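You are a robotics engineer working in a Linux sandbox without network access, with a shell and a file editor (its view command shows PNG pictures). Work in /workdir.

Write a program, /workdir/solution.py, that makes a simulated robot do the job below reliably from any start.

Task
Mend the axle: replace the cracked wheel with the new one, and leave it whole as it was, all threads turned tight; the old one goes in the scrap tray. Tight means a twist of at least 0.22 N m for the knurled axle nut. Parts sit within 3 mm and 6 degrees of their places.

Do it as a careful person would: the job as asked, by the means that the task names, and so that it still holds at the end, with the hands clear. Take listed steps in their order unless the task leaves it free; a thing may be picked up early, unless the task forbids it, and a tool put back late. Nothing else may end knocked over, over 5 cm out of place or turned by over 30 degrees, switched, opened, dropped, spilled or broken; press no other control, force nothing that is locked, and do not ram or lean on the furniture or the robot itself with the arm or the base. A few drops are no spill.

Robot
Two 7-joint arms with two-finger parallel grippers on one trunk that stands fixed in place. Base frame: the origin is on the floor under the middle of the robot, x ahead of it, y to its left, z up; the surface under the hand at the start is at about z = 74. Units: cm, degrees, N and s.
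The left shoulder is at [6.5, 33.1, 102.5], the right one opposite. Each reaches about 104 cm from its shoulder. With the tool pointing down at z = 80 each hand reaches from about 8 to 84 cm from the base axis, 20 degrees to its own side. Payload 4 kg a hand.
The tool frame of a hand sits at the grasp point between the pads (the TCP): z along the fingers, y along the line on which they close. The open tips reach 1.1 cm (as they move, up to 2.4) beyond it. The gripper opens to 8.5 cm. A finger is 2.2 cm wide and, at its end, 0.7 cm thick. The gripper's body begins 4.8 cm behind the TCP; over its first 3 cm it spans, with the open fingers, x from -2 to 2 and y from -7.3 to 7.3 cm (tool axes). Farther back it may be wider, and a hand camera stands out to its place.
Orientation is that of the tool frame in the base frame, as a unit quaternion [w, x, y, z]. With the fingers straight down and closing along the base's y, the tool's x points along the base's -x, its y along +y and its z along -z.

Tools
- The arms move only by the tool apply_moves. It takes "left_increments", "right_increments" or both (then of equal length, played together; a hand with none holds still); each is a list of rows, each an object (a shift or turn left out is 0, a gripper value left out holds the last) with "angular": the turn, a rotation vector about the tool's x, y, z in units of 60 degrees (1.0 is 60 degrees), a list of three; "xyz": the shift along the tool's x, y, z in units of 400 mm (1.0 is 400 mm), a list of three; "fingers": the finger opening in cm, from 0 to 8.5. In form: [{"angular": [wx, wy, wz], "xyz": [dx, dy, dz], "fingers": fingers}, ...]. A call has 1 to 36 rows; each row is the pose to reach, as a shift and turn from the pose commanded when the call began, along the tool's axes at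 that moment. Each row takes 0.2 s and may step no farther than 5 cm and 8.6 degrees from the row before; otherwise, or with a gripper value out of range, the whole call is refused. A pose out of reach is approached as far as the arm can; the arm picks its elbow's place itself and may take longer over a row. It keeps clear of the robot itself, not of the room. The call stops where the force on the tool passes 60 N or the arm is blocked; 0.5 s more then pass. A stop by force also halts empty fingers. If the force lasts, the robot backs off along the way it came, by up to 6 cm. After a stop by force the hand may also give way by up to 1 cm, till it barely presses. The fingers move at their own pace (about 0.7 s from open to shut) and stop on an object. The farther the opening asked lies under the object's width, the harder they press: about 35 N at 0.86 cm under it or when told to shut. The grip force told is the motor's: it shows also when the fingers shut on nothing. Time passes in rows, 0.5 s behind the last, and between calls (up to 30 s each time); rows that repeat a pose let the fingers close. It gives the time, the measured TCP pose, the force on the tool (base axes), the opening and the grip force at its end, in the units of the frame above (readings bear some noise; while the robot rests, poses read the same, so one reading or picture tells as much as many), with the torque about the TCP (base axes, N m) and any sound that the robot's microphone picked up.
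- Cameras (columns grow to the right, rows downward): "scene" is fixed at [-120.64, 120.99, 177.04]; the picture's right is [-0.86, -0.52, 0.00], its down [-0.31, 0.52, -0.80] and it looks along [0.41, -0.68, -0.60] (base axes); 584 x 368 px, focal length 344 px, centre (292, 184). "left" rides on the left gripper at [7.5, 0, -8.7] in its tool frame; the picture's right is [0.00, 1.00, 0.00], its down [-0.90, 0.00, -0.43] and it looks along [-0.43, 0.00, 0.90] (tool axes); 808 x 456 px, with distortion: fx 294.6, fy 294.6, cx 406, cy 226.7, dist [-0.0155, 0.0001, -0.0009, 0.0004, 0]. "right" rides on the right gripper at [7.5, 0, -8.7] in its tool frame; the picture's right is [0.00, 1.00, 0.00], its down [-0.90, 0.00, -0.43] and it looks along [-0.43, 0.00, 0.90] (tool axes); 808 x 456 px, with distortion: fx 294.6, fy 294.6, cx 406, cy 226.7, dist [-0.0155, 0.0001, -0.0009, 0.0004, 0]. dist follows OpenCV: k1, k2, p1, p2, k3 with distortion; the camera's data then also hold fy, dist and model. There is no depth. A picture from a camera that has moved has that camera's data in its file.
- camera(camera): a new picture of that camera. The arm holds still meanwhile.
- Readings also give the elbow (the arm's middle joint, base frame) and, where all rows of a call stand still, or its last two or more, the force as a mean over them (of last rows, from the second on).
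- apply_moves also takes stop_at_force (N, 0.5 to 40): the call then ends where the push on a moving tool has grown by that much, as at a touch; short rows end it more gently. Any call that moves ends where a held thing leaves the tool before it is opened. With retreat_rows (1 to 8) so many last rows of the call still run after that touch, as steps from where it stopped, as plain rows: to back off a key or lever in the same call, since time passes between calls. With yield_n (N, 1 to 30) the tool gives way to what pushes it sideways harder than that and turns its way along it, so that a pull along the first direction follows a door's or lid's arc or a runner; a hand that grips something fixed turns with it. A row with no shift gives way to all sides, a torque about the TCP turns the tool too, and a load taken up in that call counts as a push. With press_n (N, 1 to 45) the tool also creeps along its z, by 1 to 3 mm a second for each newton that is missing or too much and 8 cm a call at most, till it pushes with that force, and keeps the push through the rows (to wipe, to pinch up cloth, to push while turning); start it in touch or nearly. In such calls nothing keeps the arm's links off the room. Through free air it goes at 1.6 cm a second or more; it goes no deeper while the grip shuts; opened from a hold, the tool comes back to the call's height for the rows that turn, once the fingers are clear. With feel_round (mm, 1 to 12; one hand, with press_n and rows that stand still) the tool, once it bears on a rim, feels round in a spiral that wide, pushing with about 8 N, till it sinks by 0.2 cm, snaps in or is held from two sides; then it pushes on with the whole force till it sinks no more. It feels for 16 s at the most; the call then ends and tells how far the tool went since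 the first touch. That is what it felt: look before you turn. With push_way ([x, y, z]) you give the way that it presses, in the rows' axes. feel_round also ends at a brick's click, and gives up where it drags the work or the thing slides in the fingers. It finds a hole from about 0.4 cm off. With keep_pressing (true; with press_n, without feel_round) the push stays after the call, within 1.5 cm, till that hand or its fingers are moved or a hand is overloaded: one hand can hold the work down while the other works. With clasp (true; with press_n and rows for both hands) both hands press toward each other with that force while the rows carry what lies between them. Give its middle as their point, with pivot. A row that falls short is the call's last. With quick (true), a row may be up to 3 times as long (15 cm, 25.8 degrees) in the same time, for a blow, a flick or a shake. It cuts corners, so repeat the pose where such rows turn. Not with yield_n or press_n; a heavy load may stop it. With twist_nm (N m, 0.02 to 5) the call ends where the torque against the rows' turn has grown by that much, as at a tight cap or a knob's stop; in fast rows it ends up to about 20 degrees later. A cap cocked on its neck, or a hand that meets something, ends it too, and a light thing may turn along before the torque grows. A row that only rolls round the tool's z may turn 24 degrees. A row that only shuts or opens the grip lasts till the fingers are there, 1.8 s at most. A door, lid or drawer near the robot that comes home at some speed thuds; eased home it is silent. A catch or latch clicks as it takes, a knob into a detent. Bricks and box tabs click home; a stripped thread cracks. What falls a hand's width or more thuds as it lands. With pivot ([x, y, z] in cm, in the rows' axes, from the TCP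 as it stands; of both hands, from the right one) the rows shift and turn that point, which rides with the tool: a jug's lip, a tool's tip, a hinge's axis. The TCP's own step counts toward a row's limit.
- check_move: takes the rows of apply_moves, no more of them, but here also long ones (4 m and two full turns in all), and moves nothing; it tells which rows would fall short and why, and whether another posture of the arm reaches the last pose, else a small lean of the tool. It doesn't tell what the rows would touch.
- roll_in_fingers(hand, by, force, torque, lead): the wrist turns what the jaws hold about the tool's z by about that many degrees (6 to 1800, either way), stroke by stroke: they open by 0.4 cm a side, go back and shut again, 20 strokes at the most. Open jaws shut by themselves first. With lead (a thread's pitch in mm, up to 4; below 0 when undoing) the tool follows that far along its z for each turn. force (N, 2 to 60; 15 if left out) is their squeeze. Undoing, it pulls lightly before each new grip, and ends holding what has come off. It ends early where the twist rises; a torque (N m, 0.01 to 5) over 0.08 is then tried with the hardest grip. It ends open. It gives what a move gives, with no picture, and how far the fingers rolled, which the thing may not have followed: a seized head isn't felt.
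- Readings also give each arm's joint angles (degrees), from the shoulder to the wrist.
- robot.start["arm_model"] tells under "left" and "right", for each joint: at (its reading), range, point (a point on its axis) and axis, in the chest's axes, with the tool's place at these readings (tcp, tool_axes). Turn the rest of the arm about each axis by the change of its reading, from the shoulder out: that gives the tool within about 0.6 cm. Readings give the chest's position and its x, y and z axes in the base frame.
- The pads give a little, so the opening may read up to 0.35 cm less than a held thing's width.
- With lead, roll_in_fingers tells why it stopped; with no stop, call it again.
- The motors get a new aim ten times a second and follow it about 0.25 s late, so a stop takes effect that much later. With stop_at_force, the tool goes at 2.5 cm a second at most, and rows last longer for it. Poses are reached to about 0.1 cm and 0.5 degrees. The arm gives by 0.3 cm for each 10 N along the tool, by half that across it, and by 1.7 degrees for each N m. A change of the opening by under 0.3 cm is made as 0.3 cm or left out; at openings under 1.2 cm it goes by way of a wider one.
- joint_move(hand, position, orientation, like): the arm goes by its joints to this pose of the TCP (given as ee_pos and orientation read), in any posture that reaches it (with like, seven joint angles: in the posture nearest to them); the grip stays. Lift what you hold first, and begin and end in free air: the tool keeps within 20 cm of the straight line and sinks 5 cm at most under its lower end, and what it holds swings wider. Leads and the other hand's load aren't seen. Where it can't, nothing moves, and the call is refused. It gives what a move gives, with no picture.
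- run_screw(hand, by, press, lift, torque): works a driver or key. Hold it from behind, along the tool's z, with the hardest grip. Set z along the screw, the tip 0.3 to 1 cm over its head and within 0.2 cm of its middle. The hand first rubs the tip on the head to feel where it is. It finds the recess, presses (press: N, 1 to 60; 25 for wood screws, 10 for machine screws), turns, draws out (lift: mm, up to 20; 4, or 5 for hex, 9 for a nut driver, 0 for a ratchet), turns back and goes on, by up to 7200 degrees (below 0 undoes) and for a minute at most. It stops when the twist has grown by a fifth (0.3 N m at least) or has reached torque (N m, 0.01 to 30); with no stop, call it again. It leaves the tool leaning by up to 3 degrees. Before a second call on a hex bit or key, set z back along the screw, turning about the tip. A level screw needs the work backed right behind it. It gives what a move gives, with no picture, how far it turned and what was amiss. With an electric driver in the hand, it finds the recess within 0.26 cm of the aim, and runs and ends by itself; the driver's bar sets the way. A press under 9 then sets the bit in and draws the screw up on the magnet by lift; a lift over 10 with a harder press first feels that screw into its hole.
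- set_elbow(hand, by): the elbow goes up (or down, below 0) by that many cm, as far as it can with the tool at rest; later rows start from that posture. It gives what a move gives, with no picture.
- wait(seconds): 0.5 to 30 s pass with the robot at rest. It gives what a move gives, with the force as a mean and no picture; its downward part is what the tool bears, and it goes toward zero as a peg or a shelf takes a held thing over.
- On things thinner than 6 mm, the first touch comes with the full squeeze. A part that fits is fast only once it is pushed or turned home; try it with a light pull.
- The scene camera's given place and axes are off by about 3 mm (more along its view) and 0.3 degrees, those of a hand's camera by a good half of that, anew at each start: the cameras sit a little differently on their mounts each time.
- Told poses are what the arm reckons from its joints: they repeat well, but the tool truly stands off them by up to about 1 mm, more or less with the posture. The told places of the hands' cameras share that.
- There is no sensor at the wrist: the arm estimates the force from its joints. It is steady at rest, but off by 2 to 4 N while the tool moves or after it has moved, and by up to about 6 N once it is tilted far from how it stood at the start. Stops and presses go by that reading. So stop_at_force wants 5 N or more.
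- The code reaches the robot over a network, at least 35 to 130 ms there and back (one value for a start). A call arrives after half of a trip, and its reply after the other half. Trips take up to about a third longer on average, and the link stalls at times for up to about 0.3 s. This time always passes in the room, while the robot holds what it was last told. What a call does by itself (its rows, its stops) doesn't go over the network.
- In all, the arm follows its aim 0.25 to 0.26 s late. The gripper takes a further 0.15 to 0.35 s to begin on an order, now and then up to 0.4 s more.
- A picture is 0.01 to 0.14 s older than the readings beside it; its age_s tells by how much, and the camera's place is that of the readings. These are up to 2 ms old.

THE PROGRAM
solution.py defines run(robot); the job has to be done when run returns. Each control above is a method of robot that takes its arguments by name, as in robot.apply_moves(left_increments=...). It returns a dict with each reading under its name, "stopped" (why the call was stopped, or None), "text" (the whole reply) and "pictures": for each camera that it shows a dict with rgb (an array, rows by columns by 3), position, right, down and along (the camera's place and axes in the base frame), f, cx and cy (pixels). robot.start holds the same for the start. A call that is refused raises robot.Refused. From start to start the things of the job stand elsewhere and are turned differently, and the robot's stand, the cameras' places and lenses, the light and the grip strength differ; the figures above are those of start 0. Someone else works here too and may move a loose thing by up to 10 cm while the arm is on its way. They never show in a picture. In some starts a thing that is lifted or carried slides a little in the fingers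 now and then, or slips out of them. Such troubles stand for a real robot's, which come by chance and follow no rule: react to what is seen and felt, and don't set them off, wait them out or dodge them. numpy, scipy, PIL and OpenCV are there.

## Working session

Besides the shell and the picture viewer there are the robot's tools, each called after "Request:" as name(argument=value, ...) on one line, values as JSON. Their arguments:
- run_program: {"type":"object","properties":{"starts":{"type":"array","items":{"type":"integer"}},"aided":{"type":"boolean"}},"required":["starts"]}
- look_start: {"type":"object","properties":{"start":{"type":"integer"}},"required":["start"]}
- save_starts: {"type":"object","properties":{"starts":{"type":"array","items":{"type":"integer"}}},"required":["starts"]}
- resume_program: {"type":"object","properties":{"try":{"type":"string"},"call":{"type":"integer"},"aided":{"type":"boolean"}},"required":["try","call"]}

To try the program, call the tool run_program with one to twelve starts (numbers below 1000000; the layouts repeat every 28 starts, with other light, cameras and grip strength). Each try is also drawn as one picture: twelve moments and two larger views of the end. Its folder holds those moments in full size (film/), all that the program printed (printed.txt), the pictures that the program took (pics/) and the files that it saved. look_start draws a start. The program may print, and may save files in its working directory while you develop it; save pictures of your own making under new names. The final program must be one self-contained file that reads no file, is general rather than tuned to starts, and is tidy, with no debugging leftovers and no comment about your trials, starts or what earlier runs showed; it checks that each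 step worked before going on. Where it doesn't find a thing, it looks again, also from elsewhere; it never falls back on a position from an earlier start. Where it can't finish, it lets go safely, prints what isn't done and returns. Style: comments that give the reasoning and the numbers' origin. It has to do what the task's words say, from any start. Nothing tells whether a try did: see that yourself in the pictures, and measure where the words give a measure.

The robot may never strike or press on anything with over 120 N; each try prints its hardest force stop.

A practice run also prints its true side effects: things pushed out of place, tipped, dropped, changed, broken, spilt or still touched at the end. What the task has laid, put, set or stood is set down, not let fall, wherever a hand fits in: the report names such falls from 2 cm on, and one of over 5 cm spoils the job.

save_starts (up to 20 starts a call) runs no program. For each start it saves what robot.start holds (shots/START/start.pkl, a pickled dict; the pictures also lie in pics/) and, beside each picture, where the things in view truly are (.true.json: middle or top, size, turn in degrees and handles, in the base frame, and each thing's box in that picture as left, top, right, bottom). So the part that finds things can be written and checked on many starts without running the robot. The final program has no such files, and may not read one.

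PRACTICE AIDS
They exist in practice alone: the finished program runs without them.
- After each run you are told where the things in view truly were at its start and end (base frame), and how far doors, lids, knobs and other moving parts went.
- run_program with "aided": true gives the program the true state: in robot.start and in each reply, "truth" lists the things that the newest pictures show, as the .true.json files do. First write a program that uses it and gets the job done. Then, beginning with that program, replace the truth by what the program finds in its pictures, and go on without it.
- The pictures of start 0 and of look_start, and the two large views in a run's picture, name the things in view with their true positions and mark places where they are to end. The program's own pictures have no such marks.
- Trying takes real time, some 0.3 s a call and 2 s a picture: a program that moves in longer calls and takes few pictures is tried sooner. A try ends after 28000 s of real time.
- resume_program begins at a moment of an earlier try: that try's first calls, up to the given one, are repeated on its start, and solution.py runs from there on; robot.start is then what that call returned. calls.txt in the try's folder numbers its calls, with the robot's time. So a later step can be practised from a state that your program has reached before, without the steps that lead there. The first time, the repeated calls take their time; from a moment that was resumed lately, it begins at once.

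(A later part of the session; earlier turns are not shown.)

```bash
cd /workdir; mkdir -p dev; cat > dev/truth.py <<'E'
import json,pickle
def things(s):
    seen={}
    for c in ['scene','right','left']:
        t=json.load(open(f'/workdir/shots/{s}/pics/000_{c}.true.json'))
        for o in t['things']:
            seen.setdefault((o['name'],str(o.get('centre',o.get('top')))),o)
    return list(seen.values())
if __name__=='__main__':
  for s in range(28):
    T=things(s)
    ax=[o for o in T if o['name']=='cracked wheel'][0]['centre']
    nw=[o for o in T if o['name']=='wheel' and abs(o['centre'][2]-76.2)<.5]
    tr=[o for o in T if o['name']=='scrap tray'][0]
    oth=[(o['name'],o.get('centre')) for o in T if o['name'] not in('wheel','cracked wheel','scrap tray','knurled axle nut','brass axle washer')]
    print(s,ax,[(o['centre'],o['yaw'],o['tilt']) for o in nw],tr.get('top'),tr['yaw'],oth)
E
python3 dev/truth.py
python3 -c "
import cv2,numpy as np
for k in range(0,28,7):
    ims=[]
    for s in range(k,k+7):
        r=[cv2.resize(cv2.imread(f'shots/{s}/pics/000_{c}.png'),(505,285),interpolation=cv2.INTER_AREA) for c in ['scene','left','right']]
        im=np.hstack(r); cv2.putText(im,str(s),(5,25),0,1,(0,255,0),2); ims.append(im)
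    cv2.imwrite(f'dev/sheet{k}.png',np.vstack(ims))
"
```

```text
0 [60.0, 17.0, 84.4] [([50.6, 36.4, 76.2], 62.0, 0)] [81.0, -13.6, 74.4] -117.0 []
1 [65.0, 12.0, 84.4] [([60.7, 36.9, 76.2], -16.0, 0)] [67.5, -23.0, 74.4] -100.0 []
2 [65.0, -8.0, 84.4] [([68.9, 26.0, 76.2], 75.0, 0)] [88.5, -27.6, 74.4] -92.0 []
3 [65.0, -8.0, 84.4] [([60.0, 12.7, 76.2], -179.0, 0)] [72.7, -38.8, 74.4] -104.0 []
4 [60.0, 7.0, 84.4] [([47.9, 26.7, 76.2], 66.0, 0)] [65.3, -27.3, 74.4] -115.0 []
5 [60.0, 7.0, 84.4] [([58.9, 31.5, 76.2], -142.0, 0)] [82.3, -16.7, 74.4] -125.0 []
6 [60.0, -3.0, 84.4] [([62.6, 29.0, 76.2], 174.0, 0)] [68.4, -34.2, 74.4] -99.0 []
7 [65.0, 12.0, 84.4] [([69.7, 29.0, 76.2], 154.0, 0)] [82.6, -21.0, 74.4] -90.0 []
8 [65.0, 2.0, 84.4] [([62.2, 21.2, 76.2], -54.0, 0)] [67.7, -16.1, 74.4] -91.0 []
9 [60.0, -13.0, 84.4] [([63.6, 9.3, 76.2], 158.0, 0)] [67.2, -38.8, 74.4] -120.0 []
10 [60.0, -3.0, 84.4] [([60.2, 16.1, 76.2], -13.0, 0)] [82.9, -20.8, 74.4] -117.0 []
11 [60.0, -13.0, 84.4] [([64.9, 15.4, 76.2], 171.0, 0)] [82.7, -30.3, 74.4] -109.0 []
12 [65.0, 2.0, 84.4] [([60.3, 26.4, 76.2], 89.0, 0)] [75.7, -19.6, 74.4] -85.0 []
13 [65.0, 12.0, 84.4] [([62.5, 31.2, 76.2], -85.0, 0)] [79.0, -13.2, 74.4] -91.0 []
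14 [60.0, 7.0, 84.4] [([62.6, 27.2, 76.2], 73.0, 0)] [84.3, -16.9, 74.4] -124.0 []
15 [60.0, -3.0, 84.4] [([68.4, 14.6, 76.2], -143.0, 0)] [61.3, -32.3, 74.4] -114.0 []
16 [60.0, 17.0, 84.4] [([57.0, 32.4, 76.2], 177.0, 0)] [84.3, -11.2, 74.4] -51.0 []
17 [65.0, 2.0, 84.4] [([74.2, 22.3, 76.2], 62.0, 0)] [77.2, -24.0, 74.4] -81.0 []
18 [65.0, -8.0, 84.4] [([55.8, 9.8, 76.2], 33.0, 0)] [66.8, -28.7, 74.4] -104.0 []
19 [60.0, 7.0, 84.4] [([72.9, 26.4, 76.2], 87.0, 0)] [67.5, -20.6, 74.4] -94.0 []
20 [60.0, -3.0, 84.4] [([65.4, 33.2, 76.2], -119.0, 0)] [83.4, -27.1, 74.4] -95.0 []
21 [60.0, -13.0, 84.4] [([66.9, 21.0, 76.2], 173.0, 0)] [64.1, -32.9, 74.4] -91.0 []
22 [65.0, 2.0, 84.4] [([64.5, 26.7, 76.2], 20.0, 0)] [69.1, -28.1, 74.4] -64.0 []
23 [60.0, 2.0, 84.4] [([61.3, 25.9, 76.2], 63.0, 0)] [64.3, -27.2, 74.4] -85.0 []
24 [70.0, 27.0, 84.4] [([60.3, 45.3, 76.2], 117.0, 0)] [91.1, -0.8, 74.4] -99.0 []
25 [65.0, 2.0, 84.4] [([76.6, 25.7, 76.2], 71.0, 0)] [71.5, -20.4, 74.4] -114.0 []
26 [60.0, -3.0, 84.4] [([63.8, 33.2, 76.2], -102.0, 0)] [74.7, -30.2, 74.4] -85.0 []
27 [60.0, 2.0, 84.4] [([59.8, 20.1, 76.2], -9.0, 0)] [74.1, -30.8, 74.4] -98.0 []
```

View /workdir/dev/sheet0.png

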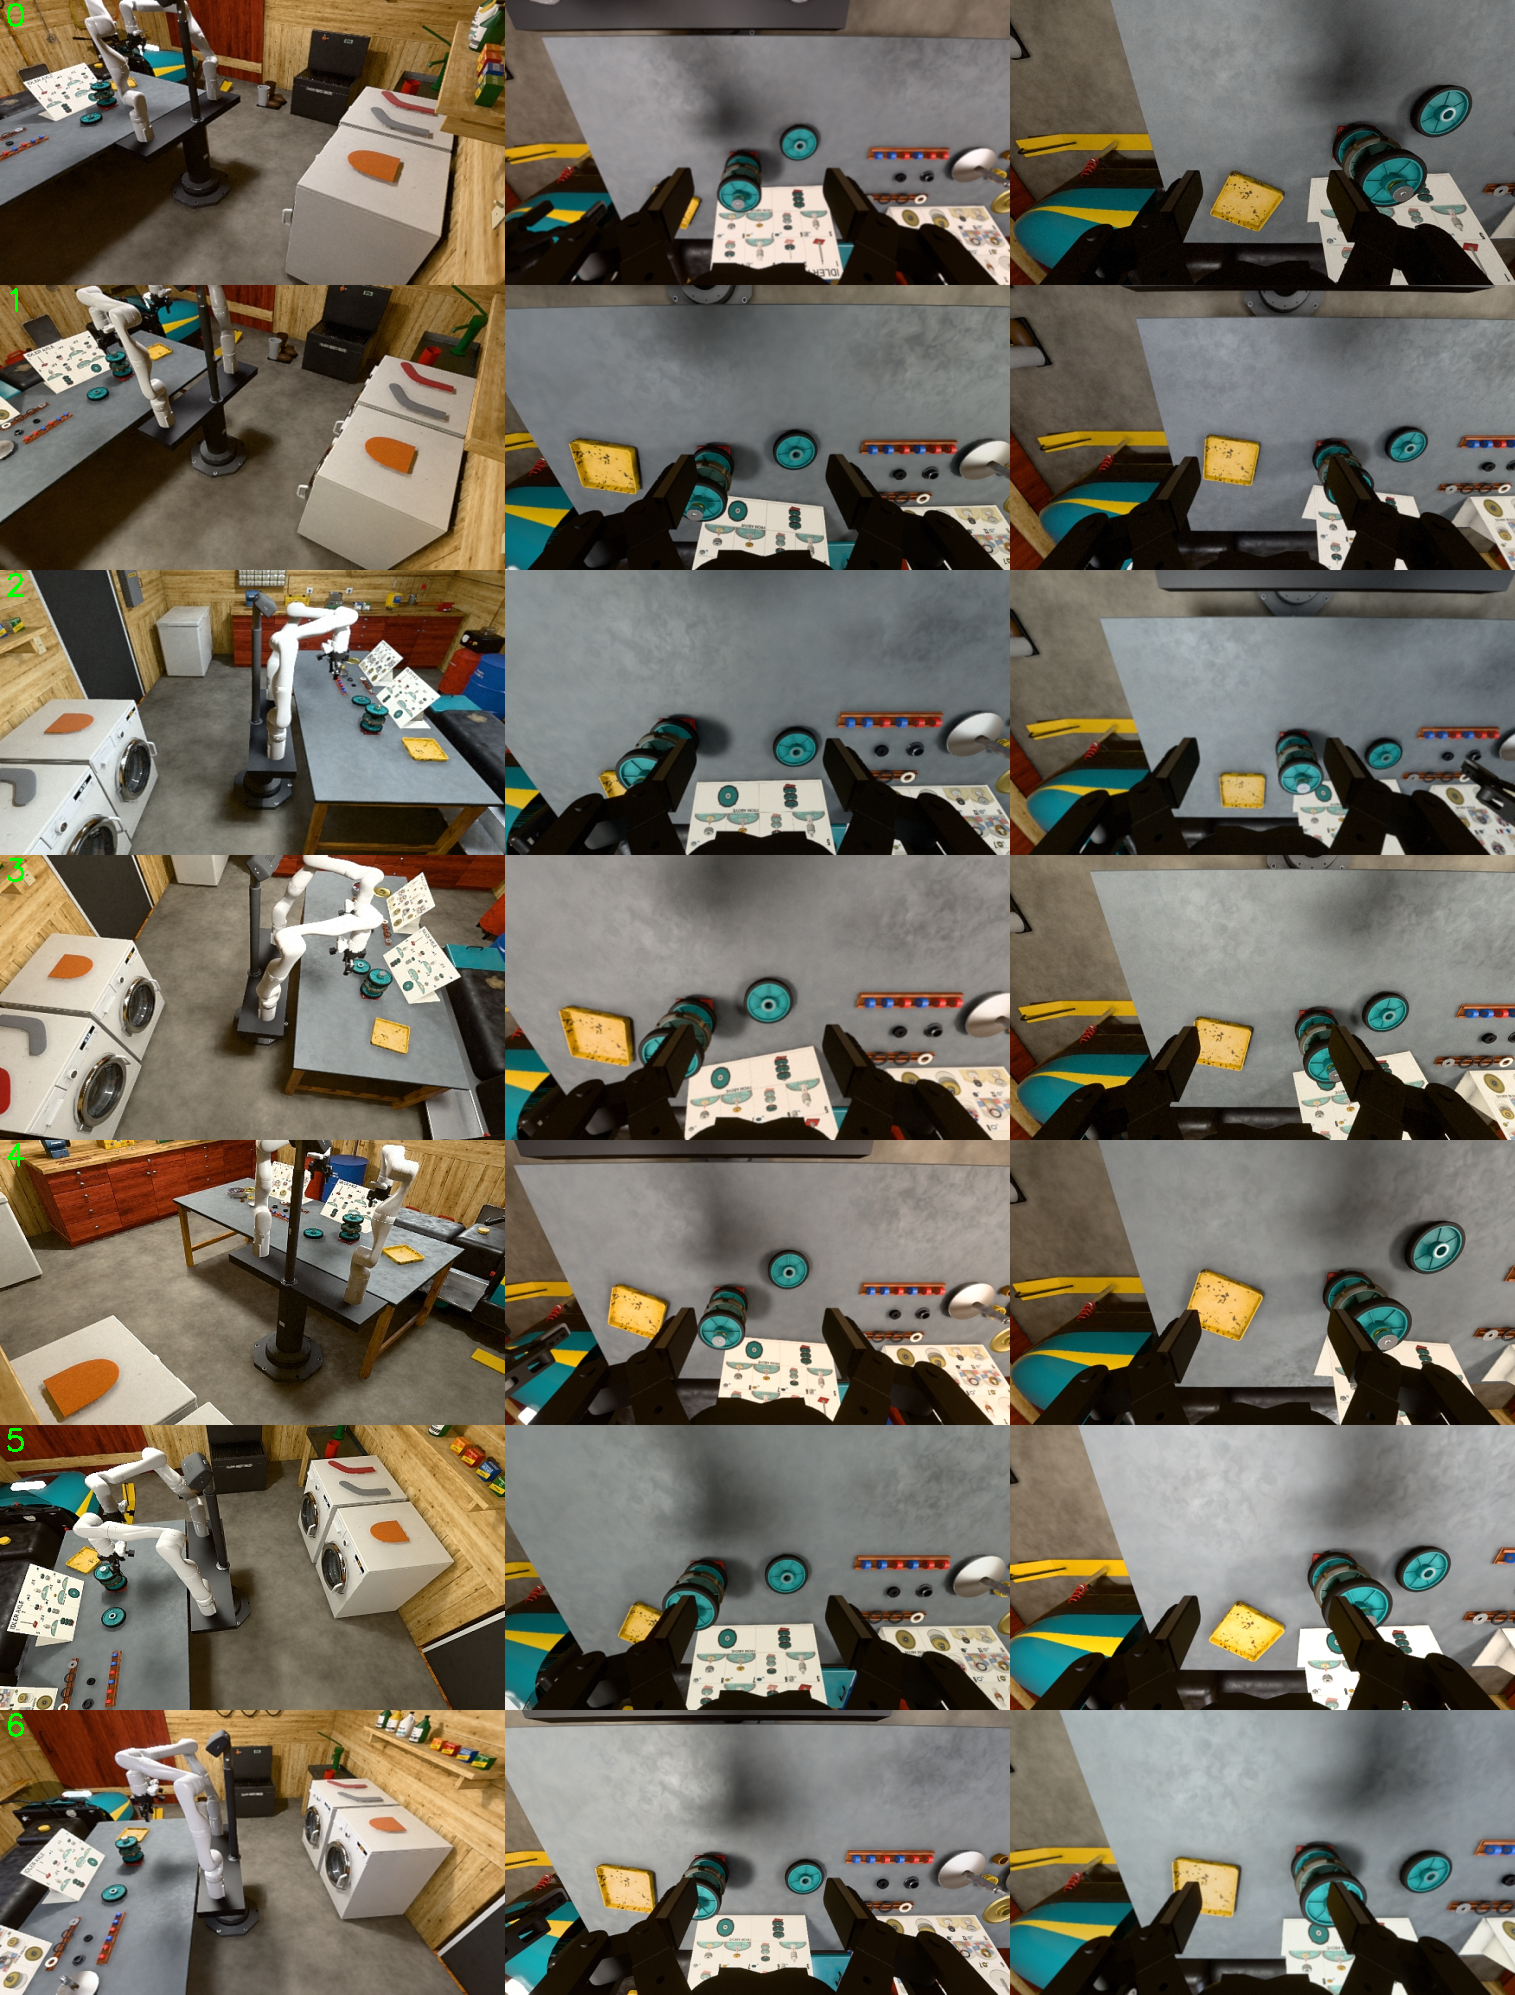

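```bash
cd /workdir; cat > dev/lib.py <<'E'
import numpy as np, cv2, pickle
from scipy.spatial.transform import Rotation as Rot

def quat_R(q): return Rot.from_quat([q[1],q[2],q[3],q[0]]).as_matrix()
def R_quat(R):
    q=Rot.from_matrix(R).as_quat(); return [float(q[3]),float(q[0]),float(q[1]),float(q[2])]
def Rz(a): return Rot.from_euler('z',a,degrees=True).as_matrix()
def Ry(a): return Rot.from_euler('y',a,degrees=True).as_matrix()
def Rx(a): return Rot.from_euler('x',a,degrees=True).as_matrix()
DOWN=np.diag([-1.,1,-1])
def ori(yaw=0,tilt=0,roll=0): return Rz(yaw)@Ry(-tilt)@DOWN@Rz(roll)
class Bot:
    def __init__(s,robot):
        s.r=robot; s.last=robot.start; s.n=0
    def pose(s,h): return np.array(s.last[h+'_ee_pos'],float),quat_R(s.last[h+'_orientation'])
    def rows(s,h,p,R,step=4.0,astep=7.5,fingers=None):
        p0,R0=s.pose(h)
        d=R0.T@(np.array(p)-p0); w=np.degrees(Rot.from_matrix(R0.T@R).as_rotvec())
        n=int(max(1,np.ceil(np.linalg.norm(d)/step),np.ceil(np.linalg.norm(w)/astep)))
        rows=[{'xyz':(d*k/n/40).tolist(),'angular':(w*k/n/60).tolist()} for k in range(1,n+1)]
        if fingers is not None:
            for r in rows: r['fingers']=fingers
        return rows
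    def go(s,h,p,R,step=4.0,astep=7.5,fingers=None,**kw):
        while True:
            rows=s.rows(h,p,R,step,astep,fingers)
            s.last=s.r.apply_moves(**{h+'_increments':rows[:36]},**kw)
            if len(rows)<=36 or s.last['stopped']: break
        s.show(h,'go',p)
        return s.last
    def show(s,h,tag,p=None):
        L=s.last
        print(tag,h,None if p is None else np.round(p,2).tolist(),'->',L[h+'_ee_pos'],'F',L[h+'_ft_force'],'T',L[h+'_torque'],'w',L[h+'_gripper_width'],'g',L[h+'_grip_force'],'J',L[h+'_joint angles'],'t',L['clock'],'stop',L['stopped'])
    def grip(s,h,w,n=1):
        s.last=s.r.apply_moves(**{h+'_increments':[{'fingers':w}]*n}); s.show(h,'grip %.2f'%w); return s.last
    def pic(s,h):
        r=s.r.camera(camera=h); s.rep=r
        return r['pictures'][h]
E
cat dev/lib.py > solution.py; cat >> solution.py <<'E'
def run(robot):
    b=Bot(robot)
    print(robot.start['truth'])
    ax=np.array([60,17,0.])
    h='left'
    r=b.go(h,ax+[-5,0,112],ori(0,0)); print(r['text']); print(list(r.keys()), list(r['pictures'].keys()))
    b.pic(h); print(b.rep['text'], list(b.rep.keys()))
    b.go(h,ax+[0,0,112],ori(0,30)); b.pic(h)
    b.go(h,ax+[3,5,104],ori(0,45)); b.pic(h)
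    b.go(h,ax+[0,0,99],ori(0,0)); b.pic(h)
    b.go(h,ax+[-8,0,101],ori(0,30)); b.pic(h)
    b.go(h,ax+[-11,0,95],ori(0,50)); b.pic(h)
    b.go(h,ax+[-11,0,90],ori(0,60)); b.pic(h)
    b.go(h,ax+[-11,0,100],ori(0,30))
    b.go(h,[50.6,36.4,100],ori(0,0))
    b.go(h,[50.6+5,36.4,84],ori(0,-15)); b.pic(h)
    b.go(h,[50.6-6,36.4,83],ori(0,20)); b.pic(h)
    b.go(h,[50.6,36.4,100],ori(0,0))
E
```

```text
(no output)
```

Request:
run_program(starts=[0], aided=true)

```text
start 0: the program ran to its end; ended at 25 s after 21 calls; force stops 0; side effects: none; picture: runs/003_start0/film.png
truly, at the start (base frame, cm): wheel middle [60.0, 17.0, 77.8], turned -90.0 degrees; wheel middle [50.6, 36.4, 76.2], turned 62.0 degrees; wheel middle [60.0, 17.0, 91.0], turned -90.0 degrees; brass axle washer middle [60.0, 17.0, 93.4], turned -90.0 degrees; knurled axle nut middle [60.0, 17.0, 94.5], turned -90.0 degrees; cracked wheel middle [60.0, 17.0, 84.4], turned -90.0 degrees; scrap tray top [81.0, -13.6, 74.4], turned -117.0 degrees
truly, at the end (base frame, cm): wheel middle [60.0, 17.0, 77.8], turned -90.0 degrees; axle spacer middle [60.0, 17.0, 81.1], turned -90.0 degrees; wheel middle [50.6, 36.4, 76.2], turned 62.0 degrees; wheel middle [60.0, 17.0, 91.0], turned -90.0 degrees; brass axle washer middle [60.0, 17.0, 93.4], turned -90.0 degrees; knurled axle nut middle [60.0, 17.0, 94.5], turned -90.0 degrees; cracked wheel middle [60.0, 17.0, 84.4], turned -90.0 degrees; scrap tray top [81.0, -13.6, 74.4], turned -117.0 degrees; axle leaflet middle [80.6, 28.1, 87.3], turned -88.0 degrees; blue clutch puck middle [55.5, 65.5, 75.9], turned -180.0 degrees; blue clutch puck middle [55.5, 70.3, 75.9], turned -180.0 degrees
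 about the tool's z of: [10.0, -360.0]
chest position: [-0.0, 0.01, 102.47]
chest axes: [[1.0, 0.0, 0.0], [0.0, 1.0, 0.0], [0.0, 0.0, 1.0]]
['stopped', 'text', 'clock', 'left_ee_pos', 'left_orientation', 'left_ft_force', 'left_torque', 'left_gripper_width', 'left_grip_force', 'left_joint angles', 'left_elbow', 'right_ee_pos', 'right_orientation', 'right_ft_force', 'right_torque', 'right_gripper_width', 'right_grip_force', 'right_joint angles', 'right_elbow', "left joints allow a turn about the tool's z of", 'chest position', 'chest axes', 'truth', 'pictures'] []
taken ['stopped', 'text', 'taken', 'truth', 'pictures']
go left [60.0, 17.0, 112.0] -> [59.93, 16.92, 112.07] F [1.5, 0.9, -0.1] T [-0.22, 0.12, -0.06] w 8.52 g 0.0 J [47.6, 15.5, 34.1, 84.3, -0.7, 53.7, 163.8] t 4.1 stop None
go left [63.0, 22.0, 104.0] -> [63.02, 22.09, 104.02] F [2.0, 1.3, 1.8] T [-0.17, 0.23, -0.26] w 8.52 g 0.1 J [41.5, 15.4, 30.3, 109.7, 14.1, 13.5, 152.0] t 5.5 stop None
go left [60.0, 17.0, 99.0] -> [59.9, 16.9, 99.1] F [0.7, 0.8, 0.0] T [-0.17, 0.02, -0.09] w 8.52 g 0.1 J [22.2, 37.0, 11.1, 64.5, -6.7, 78.9, 168.2] t 7.6 stop None
go left [52.0, 17.0, 101.0] -> [52.06, 17.07, 100.96] F [1.1, 1.9, -0.2] T [-0.28, 0.1, -0.2] w 8.52 g 0.0 J [43.8, 10.3, 19.5, 110.8, 16.2, 33.4, 143.2] t 9.3 stop None
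go left [49.0, 17.0, 95.0] -> [49.03, 16.96, 94.98] F [1.4, 0.7, 1.2] T [-0.06, 0.11, -0.15] w 8.52 g 0.0 J [97.6, 39.1, 86.6, 140.0, 50.2, -21.5, 94.3] t 11.5 stop None
go left [49.0, 17.0, 90.0] -> [49.12, 16.98, 92.46] F [1.0, 0.7, 2.6] T [-0.07, 0.36, -0.11] w 8.52 g 0.0 J [92.3, 44.8, 76.7, 145.0, 20.7, -30.7, 116.0] t 13.2 stop None
go left [49.0, 17.0, 100.0] -> [48.99, 16.95, 100.11] F [0.3, 1.4, -0.2] T [-0.19, -0.06, -0.2] w 8.52 g 0.0 J [65.3, 8.2, 40.2, 116.8, 15.2, 30.6, 141.8] t 15.3 stop None
go left [50.6, 36.4, 100.0] -> [50.57, 36.29, 99.88] F [1.1, 0.7, 0.5] T [-0.12, -0.01, -0.1] w 8.52 g 0.1 J [-21.3, 23.4, -24.4, 88.3, 9.7, 70.6, 175.1] t 18.4 stop None
go left [55.6, 36.4, 84.0] -> [55.62, 36.53, 83.95] F [1.3, 0.8, 0.3] T [-0.27, 0.04, 0.0] w 8.52 g 0.0 J [-17.0, 51.1, -27.0, 73.9, 20.9, 75.2, 168.6] t 20.7 stop None
go left [44.6, 36.4, 83.0] -> [44.57, 36.36, 83.06] F [0.7, 1.5, 0.3] T [-0.22, -0.08, -0.08] w 8.52 g 0.1 J [-16.7, 23.6, -12.0, 134.7, 46.3, 3.2, 140.8] t 22.8 stop None
go left [50.6, 36.4, 100.0] -> [50.57, 36.39, 99.98] F [0.5, 0.4, -0.8] T [-0.08, 0.13, -0.04] w 8.52 g 0.1 J [-35.1, 28.4, -47.7, 87.9, 21.7, 73.3, 164.5] t 25.1 stop None
```

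```bash
cd /workdir/runs/003_start0; ls . pics film; head -c 3500 printed.txt; cat calls.txt | cut -c1-200
```

```text
.:
calls.txt
film
film.png
pics
printed.txt
solution.py

film:
00_0s.png
01_0s.png
02_6s.png
03_6s.png
04_12s.png
05_12s.png
06_18s.png
07_18s.png
08_25s.png
09_25s.png
10_25s.png
11_25s.png

pics:
000_left.json
000_left.png
000_right.json
000_right.png
000_scene.json
000_scene.png
002_left.json
002_left.png
004_left.json
004_left.png
007_left.json
007_left.png
009_left.json
009_left.png
011_left.json
011_left.png
014_left.json
014_left.png
016_left.json
016_left.png
021_left.json
021_left.png
023_left.json
023_left.png
[{'name': 'wheel', 'centre': [60.0, 17.0, 77.8], 'size': [13.1, 13.1, 4.4], 'yaw': -90.0, 'tilt': 0, 'foot_top_z': [75.6, 80.0]}, {'name': 'wheel', 'centre': [50.6, 36.4, 76.2], 'size': [13.1, 13.1, 4.4], 'yaw': 62.0, 'tilt': 0, 'foot_top_z': [74.0, 78.4]}, {'name': 'wheel', 'centre': [60.0, 17.0, 91.0], 'size': [13.1, 13.1, 4.4], 'yaw': -90.0, 'tilt': 0, 'foot_top_z': [88.8, 93.2]}, {'name': 'brass axle washer', 'centre': [60.0, 17.0, 93.4], 'size': [3.2, 3.2, 0.5], 'yaw': -90.0, 'tilt': 0, 'foot_top_z': [93.2, 93.7]}, {'name': 'knurled axle nut', 'centre': [60.0, 17.0, 94.5], 'size': [3.6, 3.6, 1.6], 'yaw': -90.0, 'tilt': 0, 'foot_top_z': [93.7, 95.3]}, {'name': 'cracked wheel', 'centre': [60.0, 17.0, 84.4], 'size': [13.1, 13.1, 4.4], 'yaw': -90.0, 'tilt': 0, 'foot_top_z': [82.2, 86.6]}, {'name': 'scrap tray', 'top': [81.0, -13.6, 74.4], 'size': [17.4, 17.4], 'yaw': -117.0}]
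go left [55.0, 17.0, 112.0] -> [55.09, 17.01, 111.93] F [0.7, 0.9, -0.7] T [-0.18, 0.17, -0.14] w 8.52 g 0.2 J [33.3, 30.4, 31.7, 55.0, -15.5, 98.4, 172.3] t 2.4 stop None
clock: 2.4
left_ee_pos: [55.09, 17.01, 111.93]
left_orientation: [-0.002, -0.002, 1.0, 0.001]
left_ft_force: [0.7, 0.9, -0.7]
left_torque: [-0.18, 0.17, -0.14]
left_gripper_width: 8.52
left_grip_force: 0.2
left_joint angles: [33.3, 30.4, 31.7, 55.0, -15.5, 98.4, 172.3]
left_elbow: [24.39, 21.71, 138.62]
right_ee_pos: [45.34, -7.73, 111.6]
right_orientation: [0.002, 0.0, 1.0, 0.0]
right_ft_force: [-0.2, 0.0, -0.3]
right_torque: [-0.03, -0.12, -0.06]
right_gripper_width: 8.52
right_grip_force: 0.0
right_joint angles: [19.7, 22.8, -21.4, 66.6, 8.3, 91.9, 140.7]
right_elbow: [21.41, -28.1, 141.3]
left joints allow a turn about the tool's z of: [10.0, -360.0]
chest position: [-0.0, 0.01, 102.47]
chest axes: [[1.0, 0.0, 0.0], [0.0, 1.0, 0.0], [0.0, 0.0, 1.0]]
['stopped', 'text', 'clock', 'left_ee_pos', 'left_orientation', 'left_ft_force', 'left_torque', 'left_gripper_width', 'left_grip_force', 'left_joint angles', 'left_elbow', 'right_ee_pos', 'right_orientation', 'right_ft_force', 'right_torque', 'right_gripper_width', 'right_grip_force', 'right_joint angles', 'right_elbow', "left joints allow a turn about the tool's z of", 'chest position', 'chest axes', 'truth', 'pictures'] []
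taken ['stopped', 'text', 'taken', 'truth', 'pictures']
go left [60.0, 17.0, 112.0] -> [59.93, 16.92, 112.07] F [1.5, 0.9, -0.1] T [-0.22, 0.12, -0.06] w 8.52 g 0.0 J [47.6, 15.5, 34.1, 84.3, -0.7, 53.7, 163.8] t 4.1 stop None
go left [63.0, 22.0, 104.0] -> [63.02, 22.09, 104.02] F [2.0, 1.3, 1.8] T [-0.17, 0.23, -0.26] w 8.52 g 0.1 J [41.5, 15.4, 30.3, 109.7, 14.1, 13.5, 152.0] t 5.5 stop None
go left [60.0, 17.0, 99.0] -> [59.9, 16.9, 99.1] F [0.7, 0.8, 0.0] T [-0.17, 0.02, -0.09] w 8.52 g 0.1 J [22.2, 37.0, 11.1, 64.5, -6.7, 78.9, 168.2] t 7.6 stop None
go left [52.0, 17.0, 101.0] -> [52.06, 17.07, 100.96] F [1.1, 1.9, -0.2] T [-0.28, 0.1, -0.2] w 8.52 g 0.0 J [43.8, 10.3, 19.5, 110.8, 16.2, 33.4, 143.2] t 9.3 stop None
go left [49.0, 17.0, 95.0] -> [49.03, 16.96, 94.98] F [1.4, 0.7, 1.2] T [-0.06, 0.11, -0.15] w 8.52 g 0.0 J [97.6, 39.1, 86.6, 140.0, 50.2, -21.5, 94.3] t 11.5 stop None
go left [49.0, 17.0, 90.0] -> [49.12, 16.98, 92.46] F [1.0, 0.7, 2.6] T [-0.07, 0.36, -0.11] w 8.52 g 0.0 J [92.3, 44.8, 76.7, 145.0, 20.7, -30.7, 116.0] t 13.2 stop None
go left [49.0, 17.0, 100.0] -> [48.99, 16.95, 100.11] F [0.3, 1.4, -0.2] T [-0.19, -0.06, -0.2] w 8.52 g 0.0 J [65.3, 8.2, 40.2, 116.8, 15.2, 30.6, 141.8] t 15.3 stop None1 2.4 s apply_moves
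2 2.5 s camera
3 4.1 s apply_moves
4 4.2 s camera
5 5.5 s apply_moves
6 5.6 s camera
7 7.6 s apply_moves
8 7.8 s camera
9 9.3 s apply_moves
10 9.4 s camera
11 11.5 s apply_moves
12 11.6 s camera
13 13.2 s apply_moves
14 13.3 s camera
15 15.3 s apply_moves
16 18.4 s apply_moves
17 20.7 s apply_moves
18 20.8 s camera
19 22.8 s apply_moves
20 22.9 s camera
21 25.1 s apply_moves
```

```bash
cd /workdir/runs/003_start0/pics; python3 -c "
import cv2,numpy as np
a=[cv2.imread(f'{n:03d}_left.png') for n in [4,7,9,11,14,16,21,23]]
cv2.imwrite('/workdir/dev/a.png',np.vstack([np.hstack(a[i:i+2]) for i in range(0,8,2)]))
"
```

```text
(no output)
```

View /workdir/dev/a.png

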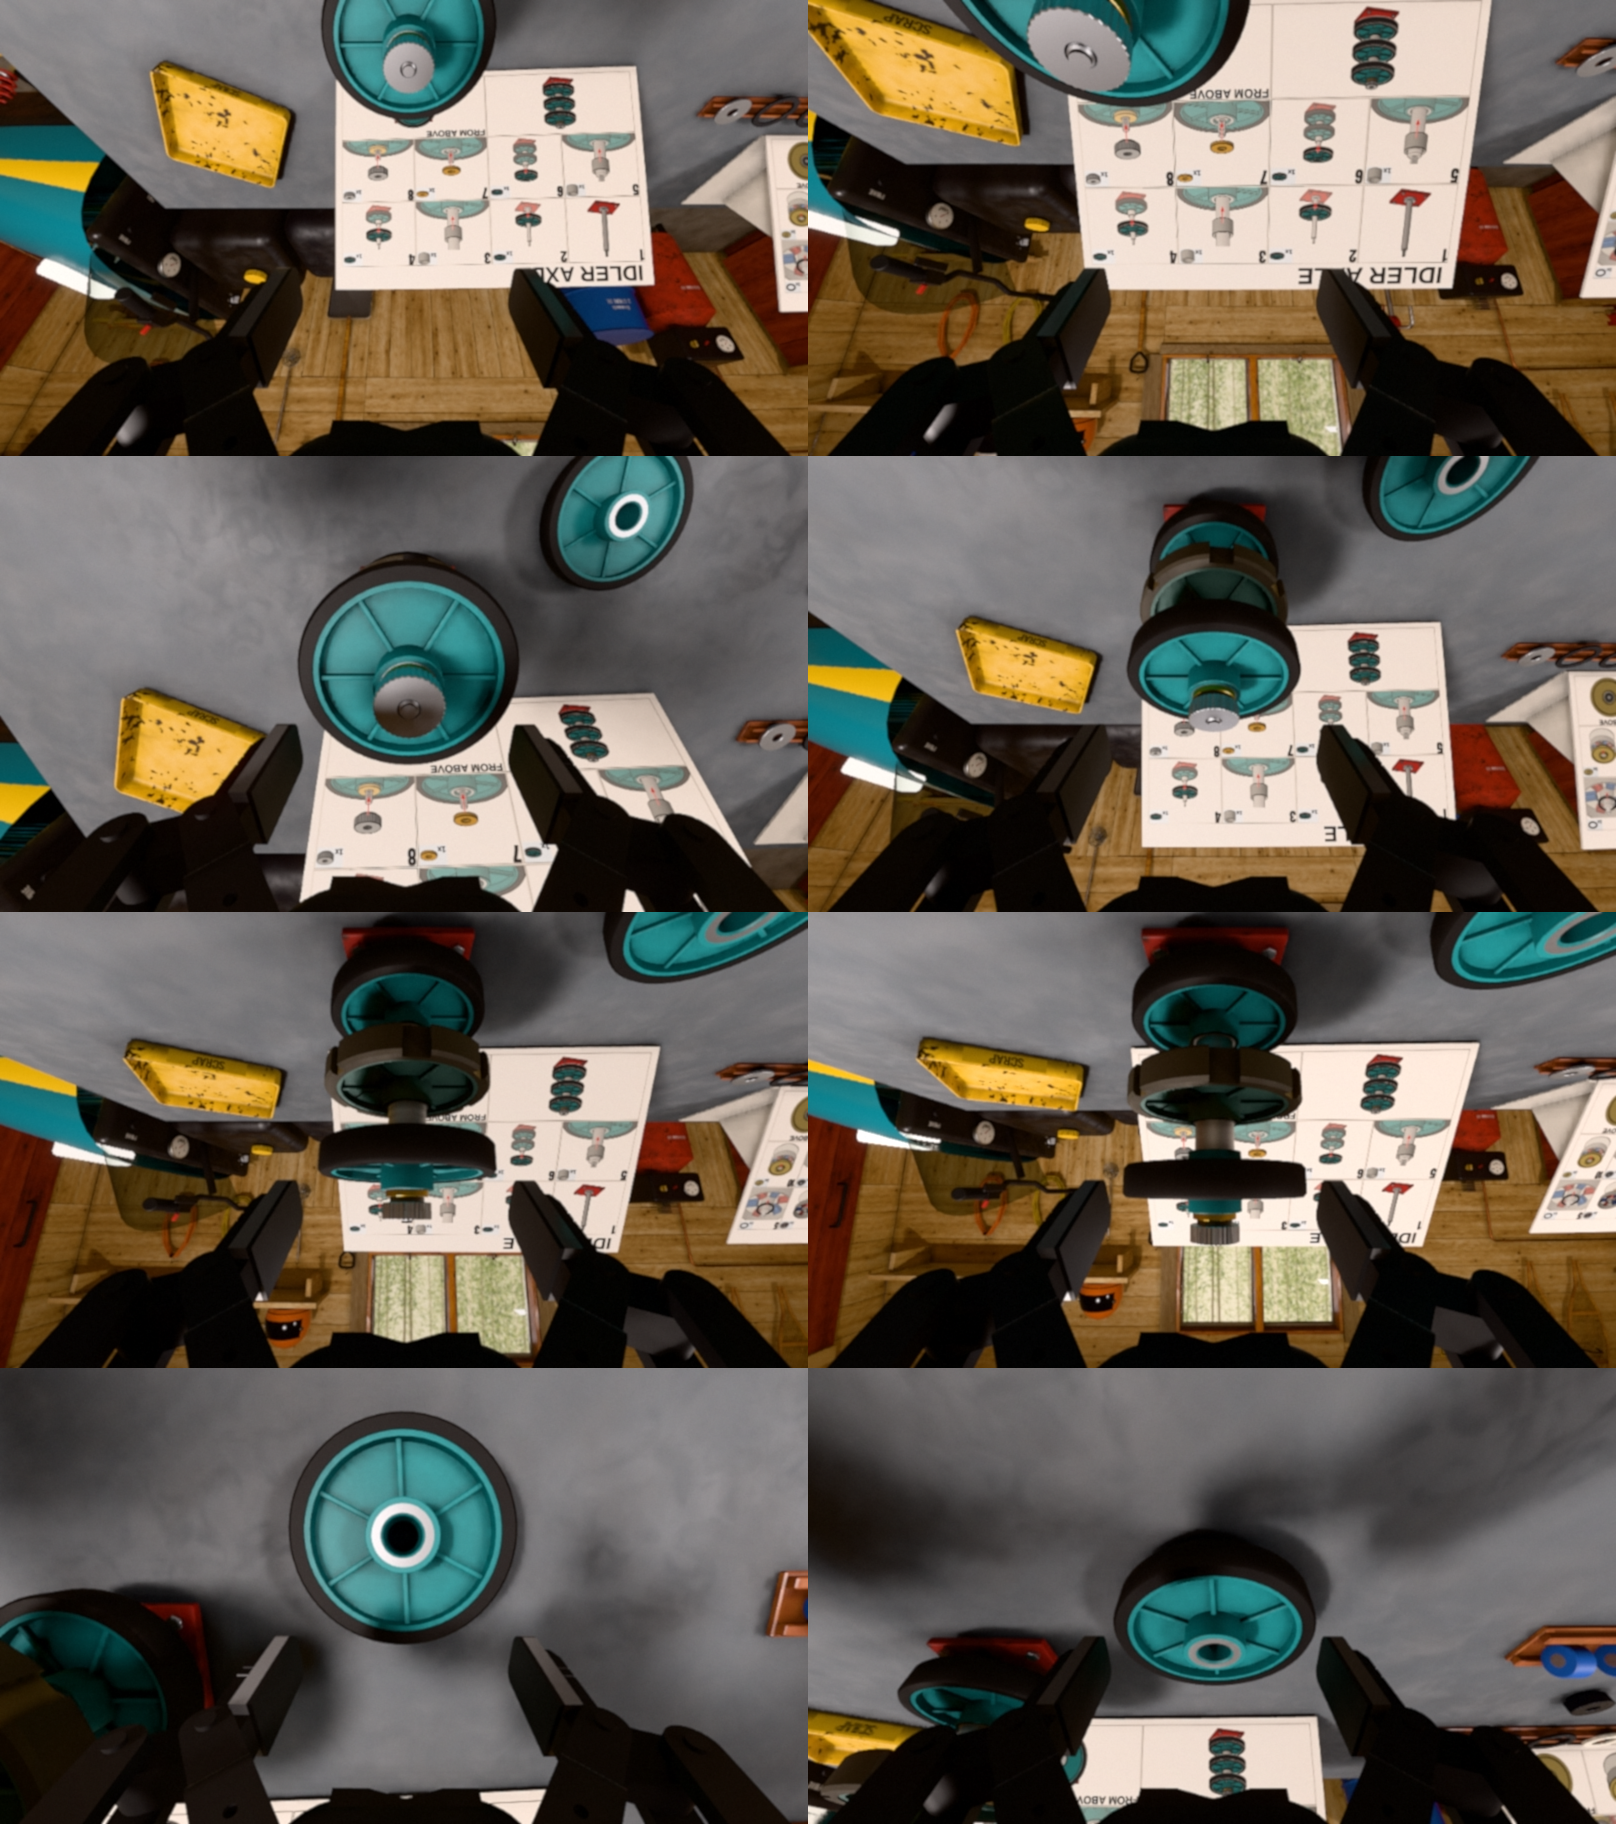

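```bash
cd /workdir/runs/003_start0/pics; python3 -c "
import cv2,numpy as np
a=cv2.imread('007_left.png')[0:300,250:700][::-1,::-1]
b=cv2.imread('016_left.png')[0:350,300:520][::-1,::-1]
a=cv2.resize(a,None,fx=2.6,fy=2.6,interpolation=cv2.INTER_CUBIC)
b=cv2.resize(b,None,fx=3,fy=3,interpolation=cv2.INTER_CUBIC)
b=(255*(b/255.)**0.6).astype(np.uint8)
H=max(a.shape[0],b.shape[0])
p=lambda x:np.pad(x,((0,H-x.shape[0]),(0,0),(0,0)))
cv2.imwrite('/workdir/dev/a.png',np.hstack([p(a),p(b)]))
"; cat 016_left.json
```

```text
{"position": [37.67, 17.0, 91.3], "right": [-0.0006, 1.0, 0.0036], "down": [0.165, -0.0034, 0.9863], "along": [0.9863, 0.0012, -0.165], "f": 294.6, "cx": 406.0, "cy": 226.7, "fy": 294.6, "dist": [-0.0155, 0.0001, -0.0009, 0.0004, 0], "model": "radial", "age_s": 0.044}
```

View /workdir/dev/a.png

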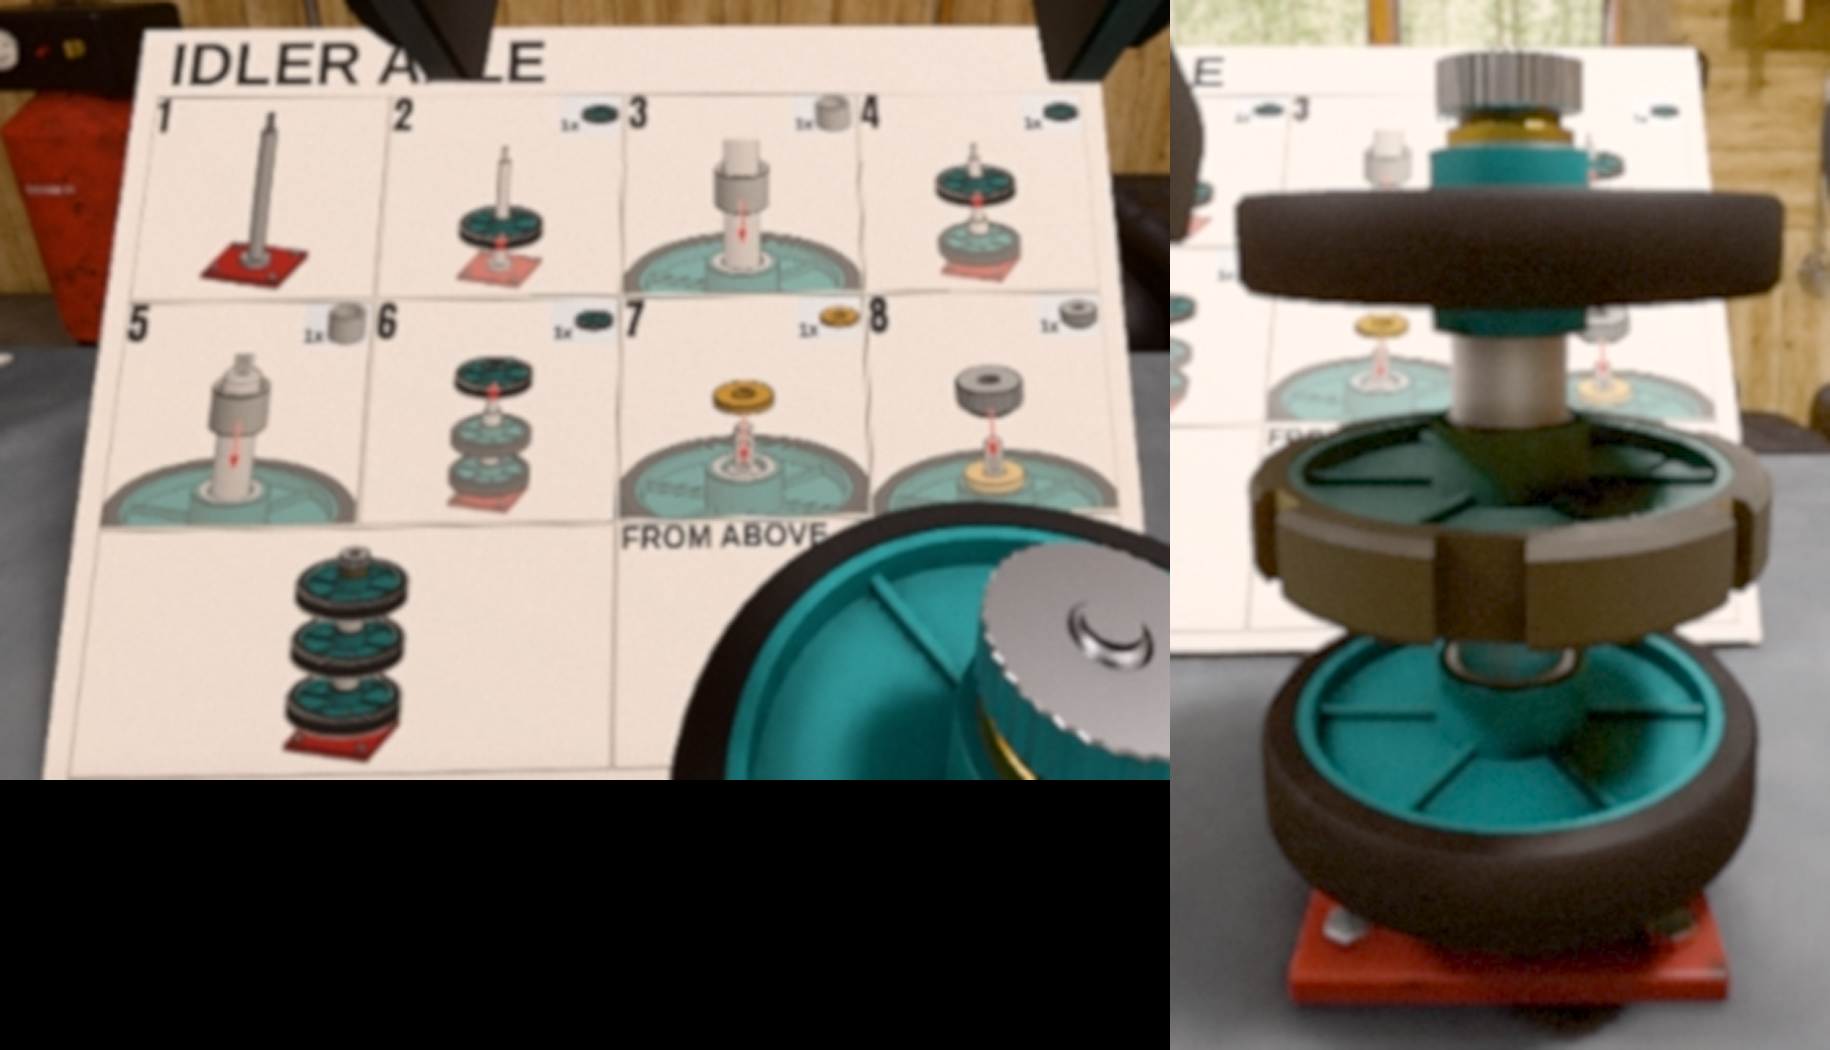

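```bash
cd /workdir; cat >> dev/lib.py <<'E'
def tr(rep,names=('nut','washer','spacer','wheel')):
    for o in rep.get('truth',[]):
        if any(n in o['name'] for n in names): print('    T',o['name'],o.get('centre'),o.get('size'),'yaw',o.get('yaw'),'tilt',o.get('tilt'))
def head(rep): print('    >>',[l for l in rep['text'].split('\n') if not l.startswith(('left_','right_','chest','clock'))])
E
cat dev/lib.py > solution.py; cat >> solution.py <<'E'
def run(robot):
    b=Bot(robot)
    ax=np.array([60,17,0.])
    h='left'
    b.go(h,ax+[-5,0,112],ori(0,0))
    b.go(h,ax+[-3,0,108],ori(0,20,-90))
    b.go(h,ax+[0,0,101],ori(0,40,-180)); b.pic(h)
    b.go('right',[52,-10,104],ori(80,60,0)); b.pic('right')
    b.go(h,ax+[-3,0,108],ori(0,20,-90))
    b.go(h,ax+[0,0,102],ori(0,0,0),fingers=5.0)
    b.go('right',[56,0,97],ori(80,60,0)); b.pic('right')
    b.go(h,ax+[0,0,95.9],ori(0,0,0),step=2)
    b.go(h,ax+[0,0,95.9],ori(0,0,0),step=2)
    b.pic('right'); b.pic(h); tr(b.rep)
    b.grip(h,2.5); b.pic('right')
    b.last=robot.roll_in_fingers(hand=h,by=-360,force=40,lead=-2); b.show(h,'roll'); head(b.last)
    b.pic('right'); tr(b.rep,['nut'])
    b.last=robot.roll_in_fingers(hand=h,by=-360,force=40,lead=-2); b.show(h,'roll'); head(b.last)
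    b.pic('right'); tr(b.rep,['nut'])
    b.last=robot.roll_in_fingers(hand=h,by=-1800,force=20,lead=-2); b.show(h,'roll'); head(b.last)
    b.pic('right'); tr(b.rep,['nut'])
E
```

```text
(no output)
```

Request:
run_program(starts=[0], aided=true)

```text
start 0: the program ran to its end; ended at 177 s after 22 calls; force stops 0; side effects: none; picture: runs/004_start0/film.png
truly, at the start (base frame, cm): wheel middle [60.0, 17.0, 77.8], turned -90.0 degrees; wheel middle [50.6, 36.4, 76.2], turned 62.0 degrees; wheel middle [60.0, 17.0, 91.0], turned -90.0 degrees; brass axle washer middle [60.0, 17.0, 93.4], turned -90.0 degrees; knurled axle nut middle [60.0, 17.0, 94.5], turned -90.0 degrees; cracked wheel middle [60.0, 17.0, 84.4], turned -90.0 degrees; scrap tray top [81.0, -13.6, 74.4], turned -117.0 degrees
truly, at the end (base frame, cm): wheel middle [60.0, 17.0, 77.8], turned -90.0 degrees; axle spacer middle [60.0, 17.0, 81.1], turned -89.0 degrees; wheel middle [50.6, 36.4, 76.2], turned 62.0 degrees; axle spacer middle [60.0, 17.0, 87.7], turned -89.0 degrees; wheel middle [60.0, 17.0, 91.0], turned -88.0 degrees; brass axle washer middle [60.0, 17.0, 93.4], turned -88.0 degrees; knurled axle nut middle [60.0, 17.0, 95.1], turned 80.0 degrees; cracked wheel middle [60.0, 17.0, 84.4], turned -89.0 degrees; scrap tray top [81.0, -13.6, 74.4], turned -117.0 degrees; axle leaflet middle [80.6, 28.1, 87.3], turned -88.0 degrees; scrap tray middle [81.0, -13.6, 75.4], turned -117.0 degrees
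 w 8.52 g 0.1 J [-23.8, 101.4, -147.0, 107.1, 87.0, 90.7, 175.4] t 14.6 stop None
go left [57.0, 17.0, 108.0] -> [57.02, 17.01, 107.98] F [1.5, 0.8, 0.8] T [-0.07, 0.09, -0.21] w 8.52 g 0.2 J [56.7, 21.9, 52.6, 84.0, -16.4, 62.9, 86.0] t 17.9 stop None
go left [60.0, 17.0, 102.0] -> [60.04, 17.05, 102.08] F [0.9, 0.1, 0.1] T [-0.06, 0.14, 0.01] w 5.04 g 0.0 J [28.4, 37.4, 25.5, 60.2, -15.4, 85.3, 173.8] t 21.1 stop None
go right [56, 0, 97] -> [51.97, -9.07, 103.7] F [-0.7, 1.0, 0.7] T [-0.19, -0.27, -0.05] w 8.52 g 0.1 J [-13.1, 106.7, -160.2, 107.4, 94.9, 104.2, 175.5] t 22.4 stop None
go left [60.0, 17.0, 95.9] -> [59.97, 17.01, 95.92] F [0.4, 1.0, -0.4] T [-0.32, 0.01, -0.06] w 5.04 g 0.0 J [23.8, 38.4, 14.1, 68.2, -8.8, 74.4, 169.8] t 23.9 stop None
go left [60.0, 17.0, 95.9] -> [59.97, 16.99, 95.91] F [0.8, 0.8, -0.6] T [-0.27, 0.07, -0.06] w 5.04 g 0.0 J [23.8, 38.4, 14.1, 68.1, -8.8, 74.4, 169.8] t 24.7 stop None
    T wheel [60.0, 17.0, 77.8] [13.1, 13.1, 4.4] yaw -90.0 tilt 0
    T axle spacer [60.0, 17.0, 81.1] [3.0, 3.0, 2.2] yaw -90.0 tilt 0
    T wheel [50.6, 36.4, 76.2] [13.1, 13.1, 4.4] yaw 62.0 tilt 0
    T axle spacer [60.0, 17.0, 87.7] [3.0, 3.0, 2.2] yaw -90.0 tilt 0
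    T wheel [60.0, 17.0, 91.0] [13.1, 13.1, 4.4] yaw -90.0 tilt 0
    T brass axle washer [60.0, 17.0, 93.4] [3.2, 3.2, 0.5] yaw -90.0 tilt 0
    T knurled axle nut [60.0, 17.0, 94.5] [3.6, 3.6, 1.6] yaw -90.0 tilt 0
    T cracked wheel [60.0, 17.0, 84.4] [13.1, 13.1, 4.4] yaw -90.0 tilt 0
grip 2.50 left None -> [59.98, 17.08, 95.94] F [-0.7, 2.6, -1.0] T [-0.13, 0.0, -0.02] w 3.6 g 32.1 J [23.7, 38.4, 14.1, 68.1, -8.8, 74.5, 169.9] t 26.2 stop None
roll left None -> [60.0, 17.07, 96.09] F [1.1, 1.3, 0.3] T [-0.19, 0.19, -0.02] w 5.37 g 0.0 J [34.3, 41.1, 35.7, 68.0, -22.7, 77.9, -0.9] t 55.2 stop None
    >> ['fingers rolled: -360.0', 'strokes: 3']
    T knurled axle nut [60.0, 17.0, 94.6] [3.6, 3.6, 1.6] yaw -90.0 tilt 0
roll left None -> [60.05, 17.09, 96.27] F [1.0, 0.1, 0.1] T [-0.07, 0.24, -0.04] w 5.37 g 0.1 J [26.2, 38.5, 18.9, 68.0, -11.7, 75.1, -8.4] t 97.5 stop None
    >> ['fingers rolled: -360.0', 'strokes: 4']
    T knurled axle nut [60.0, 17.0, 94.8] [3.6, 3.6, 1.6] yaw -90.0 tilt 0
roll left None -> [60.02, 17.08, 96.84] F [1.0, 1.2, 0.5] T [-0.25, 0.0, -0.05] w 5.28 g 0.0 J [37.4, 42.8, 43.8, 66.7, -28.1, 81.4, -167.4] t 177.3 stop None
    >> ['fingers rolled: -890.0', 'strokes: 6']
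    T knurled axle nut [60.0, 17.0, 95.1] [3.6, 3.6, 1.6] yaw 80.0 tilt 0
```

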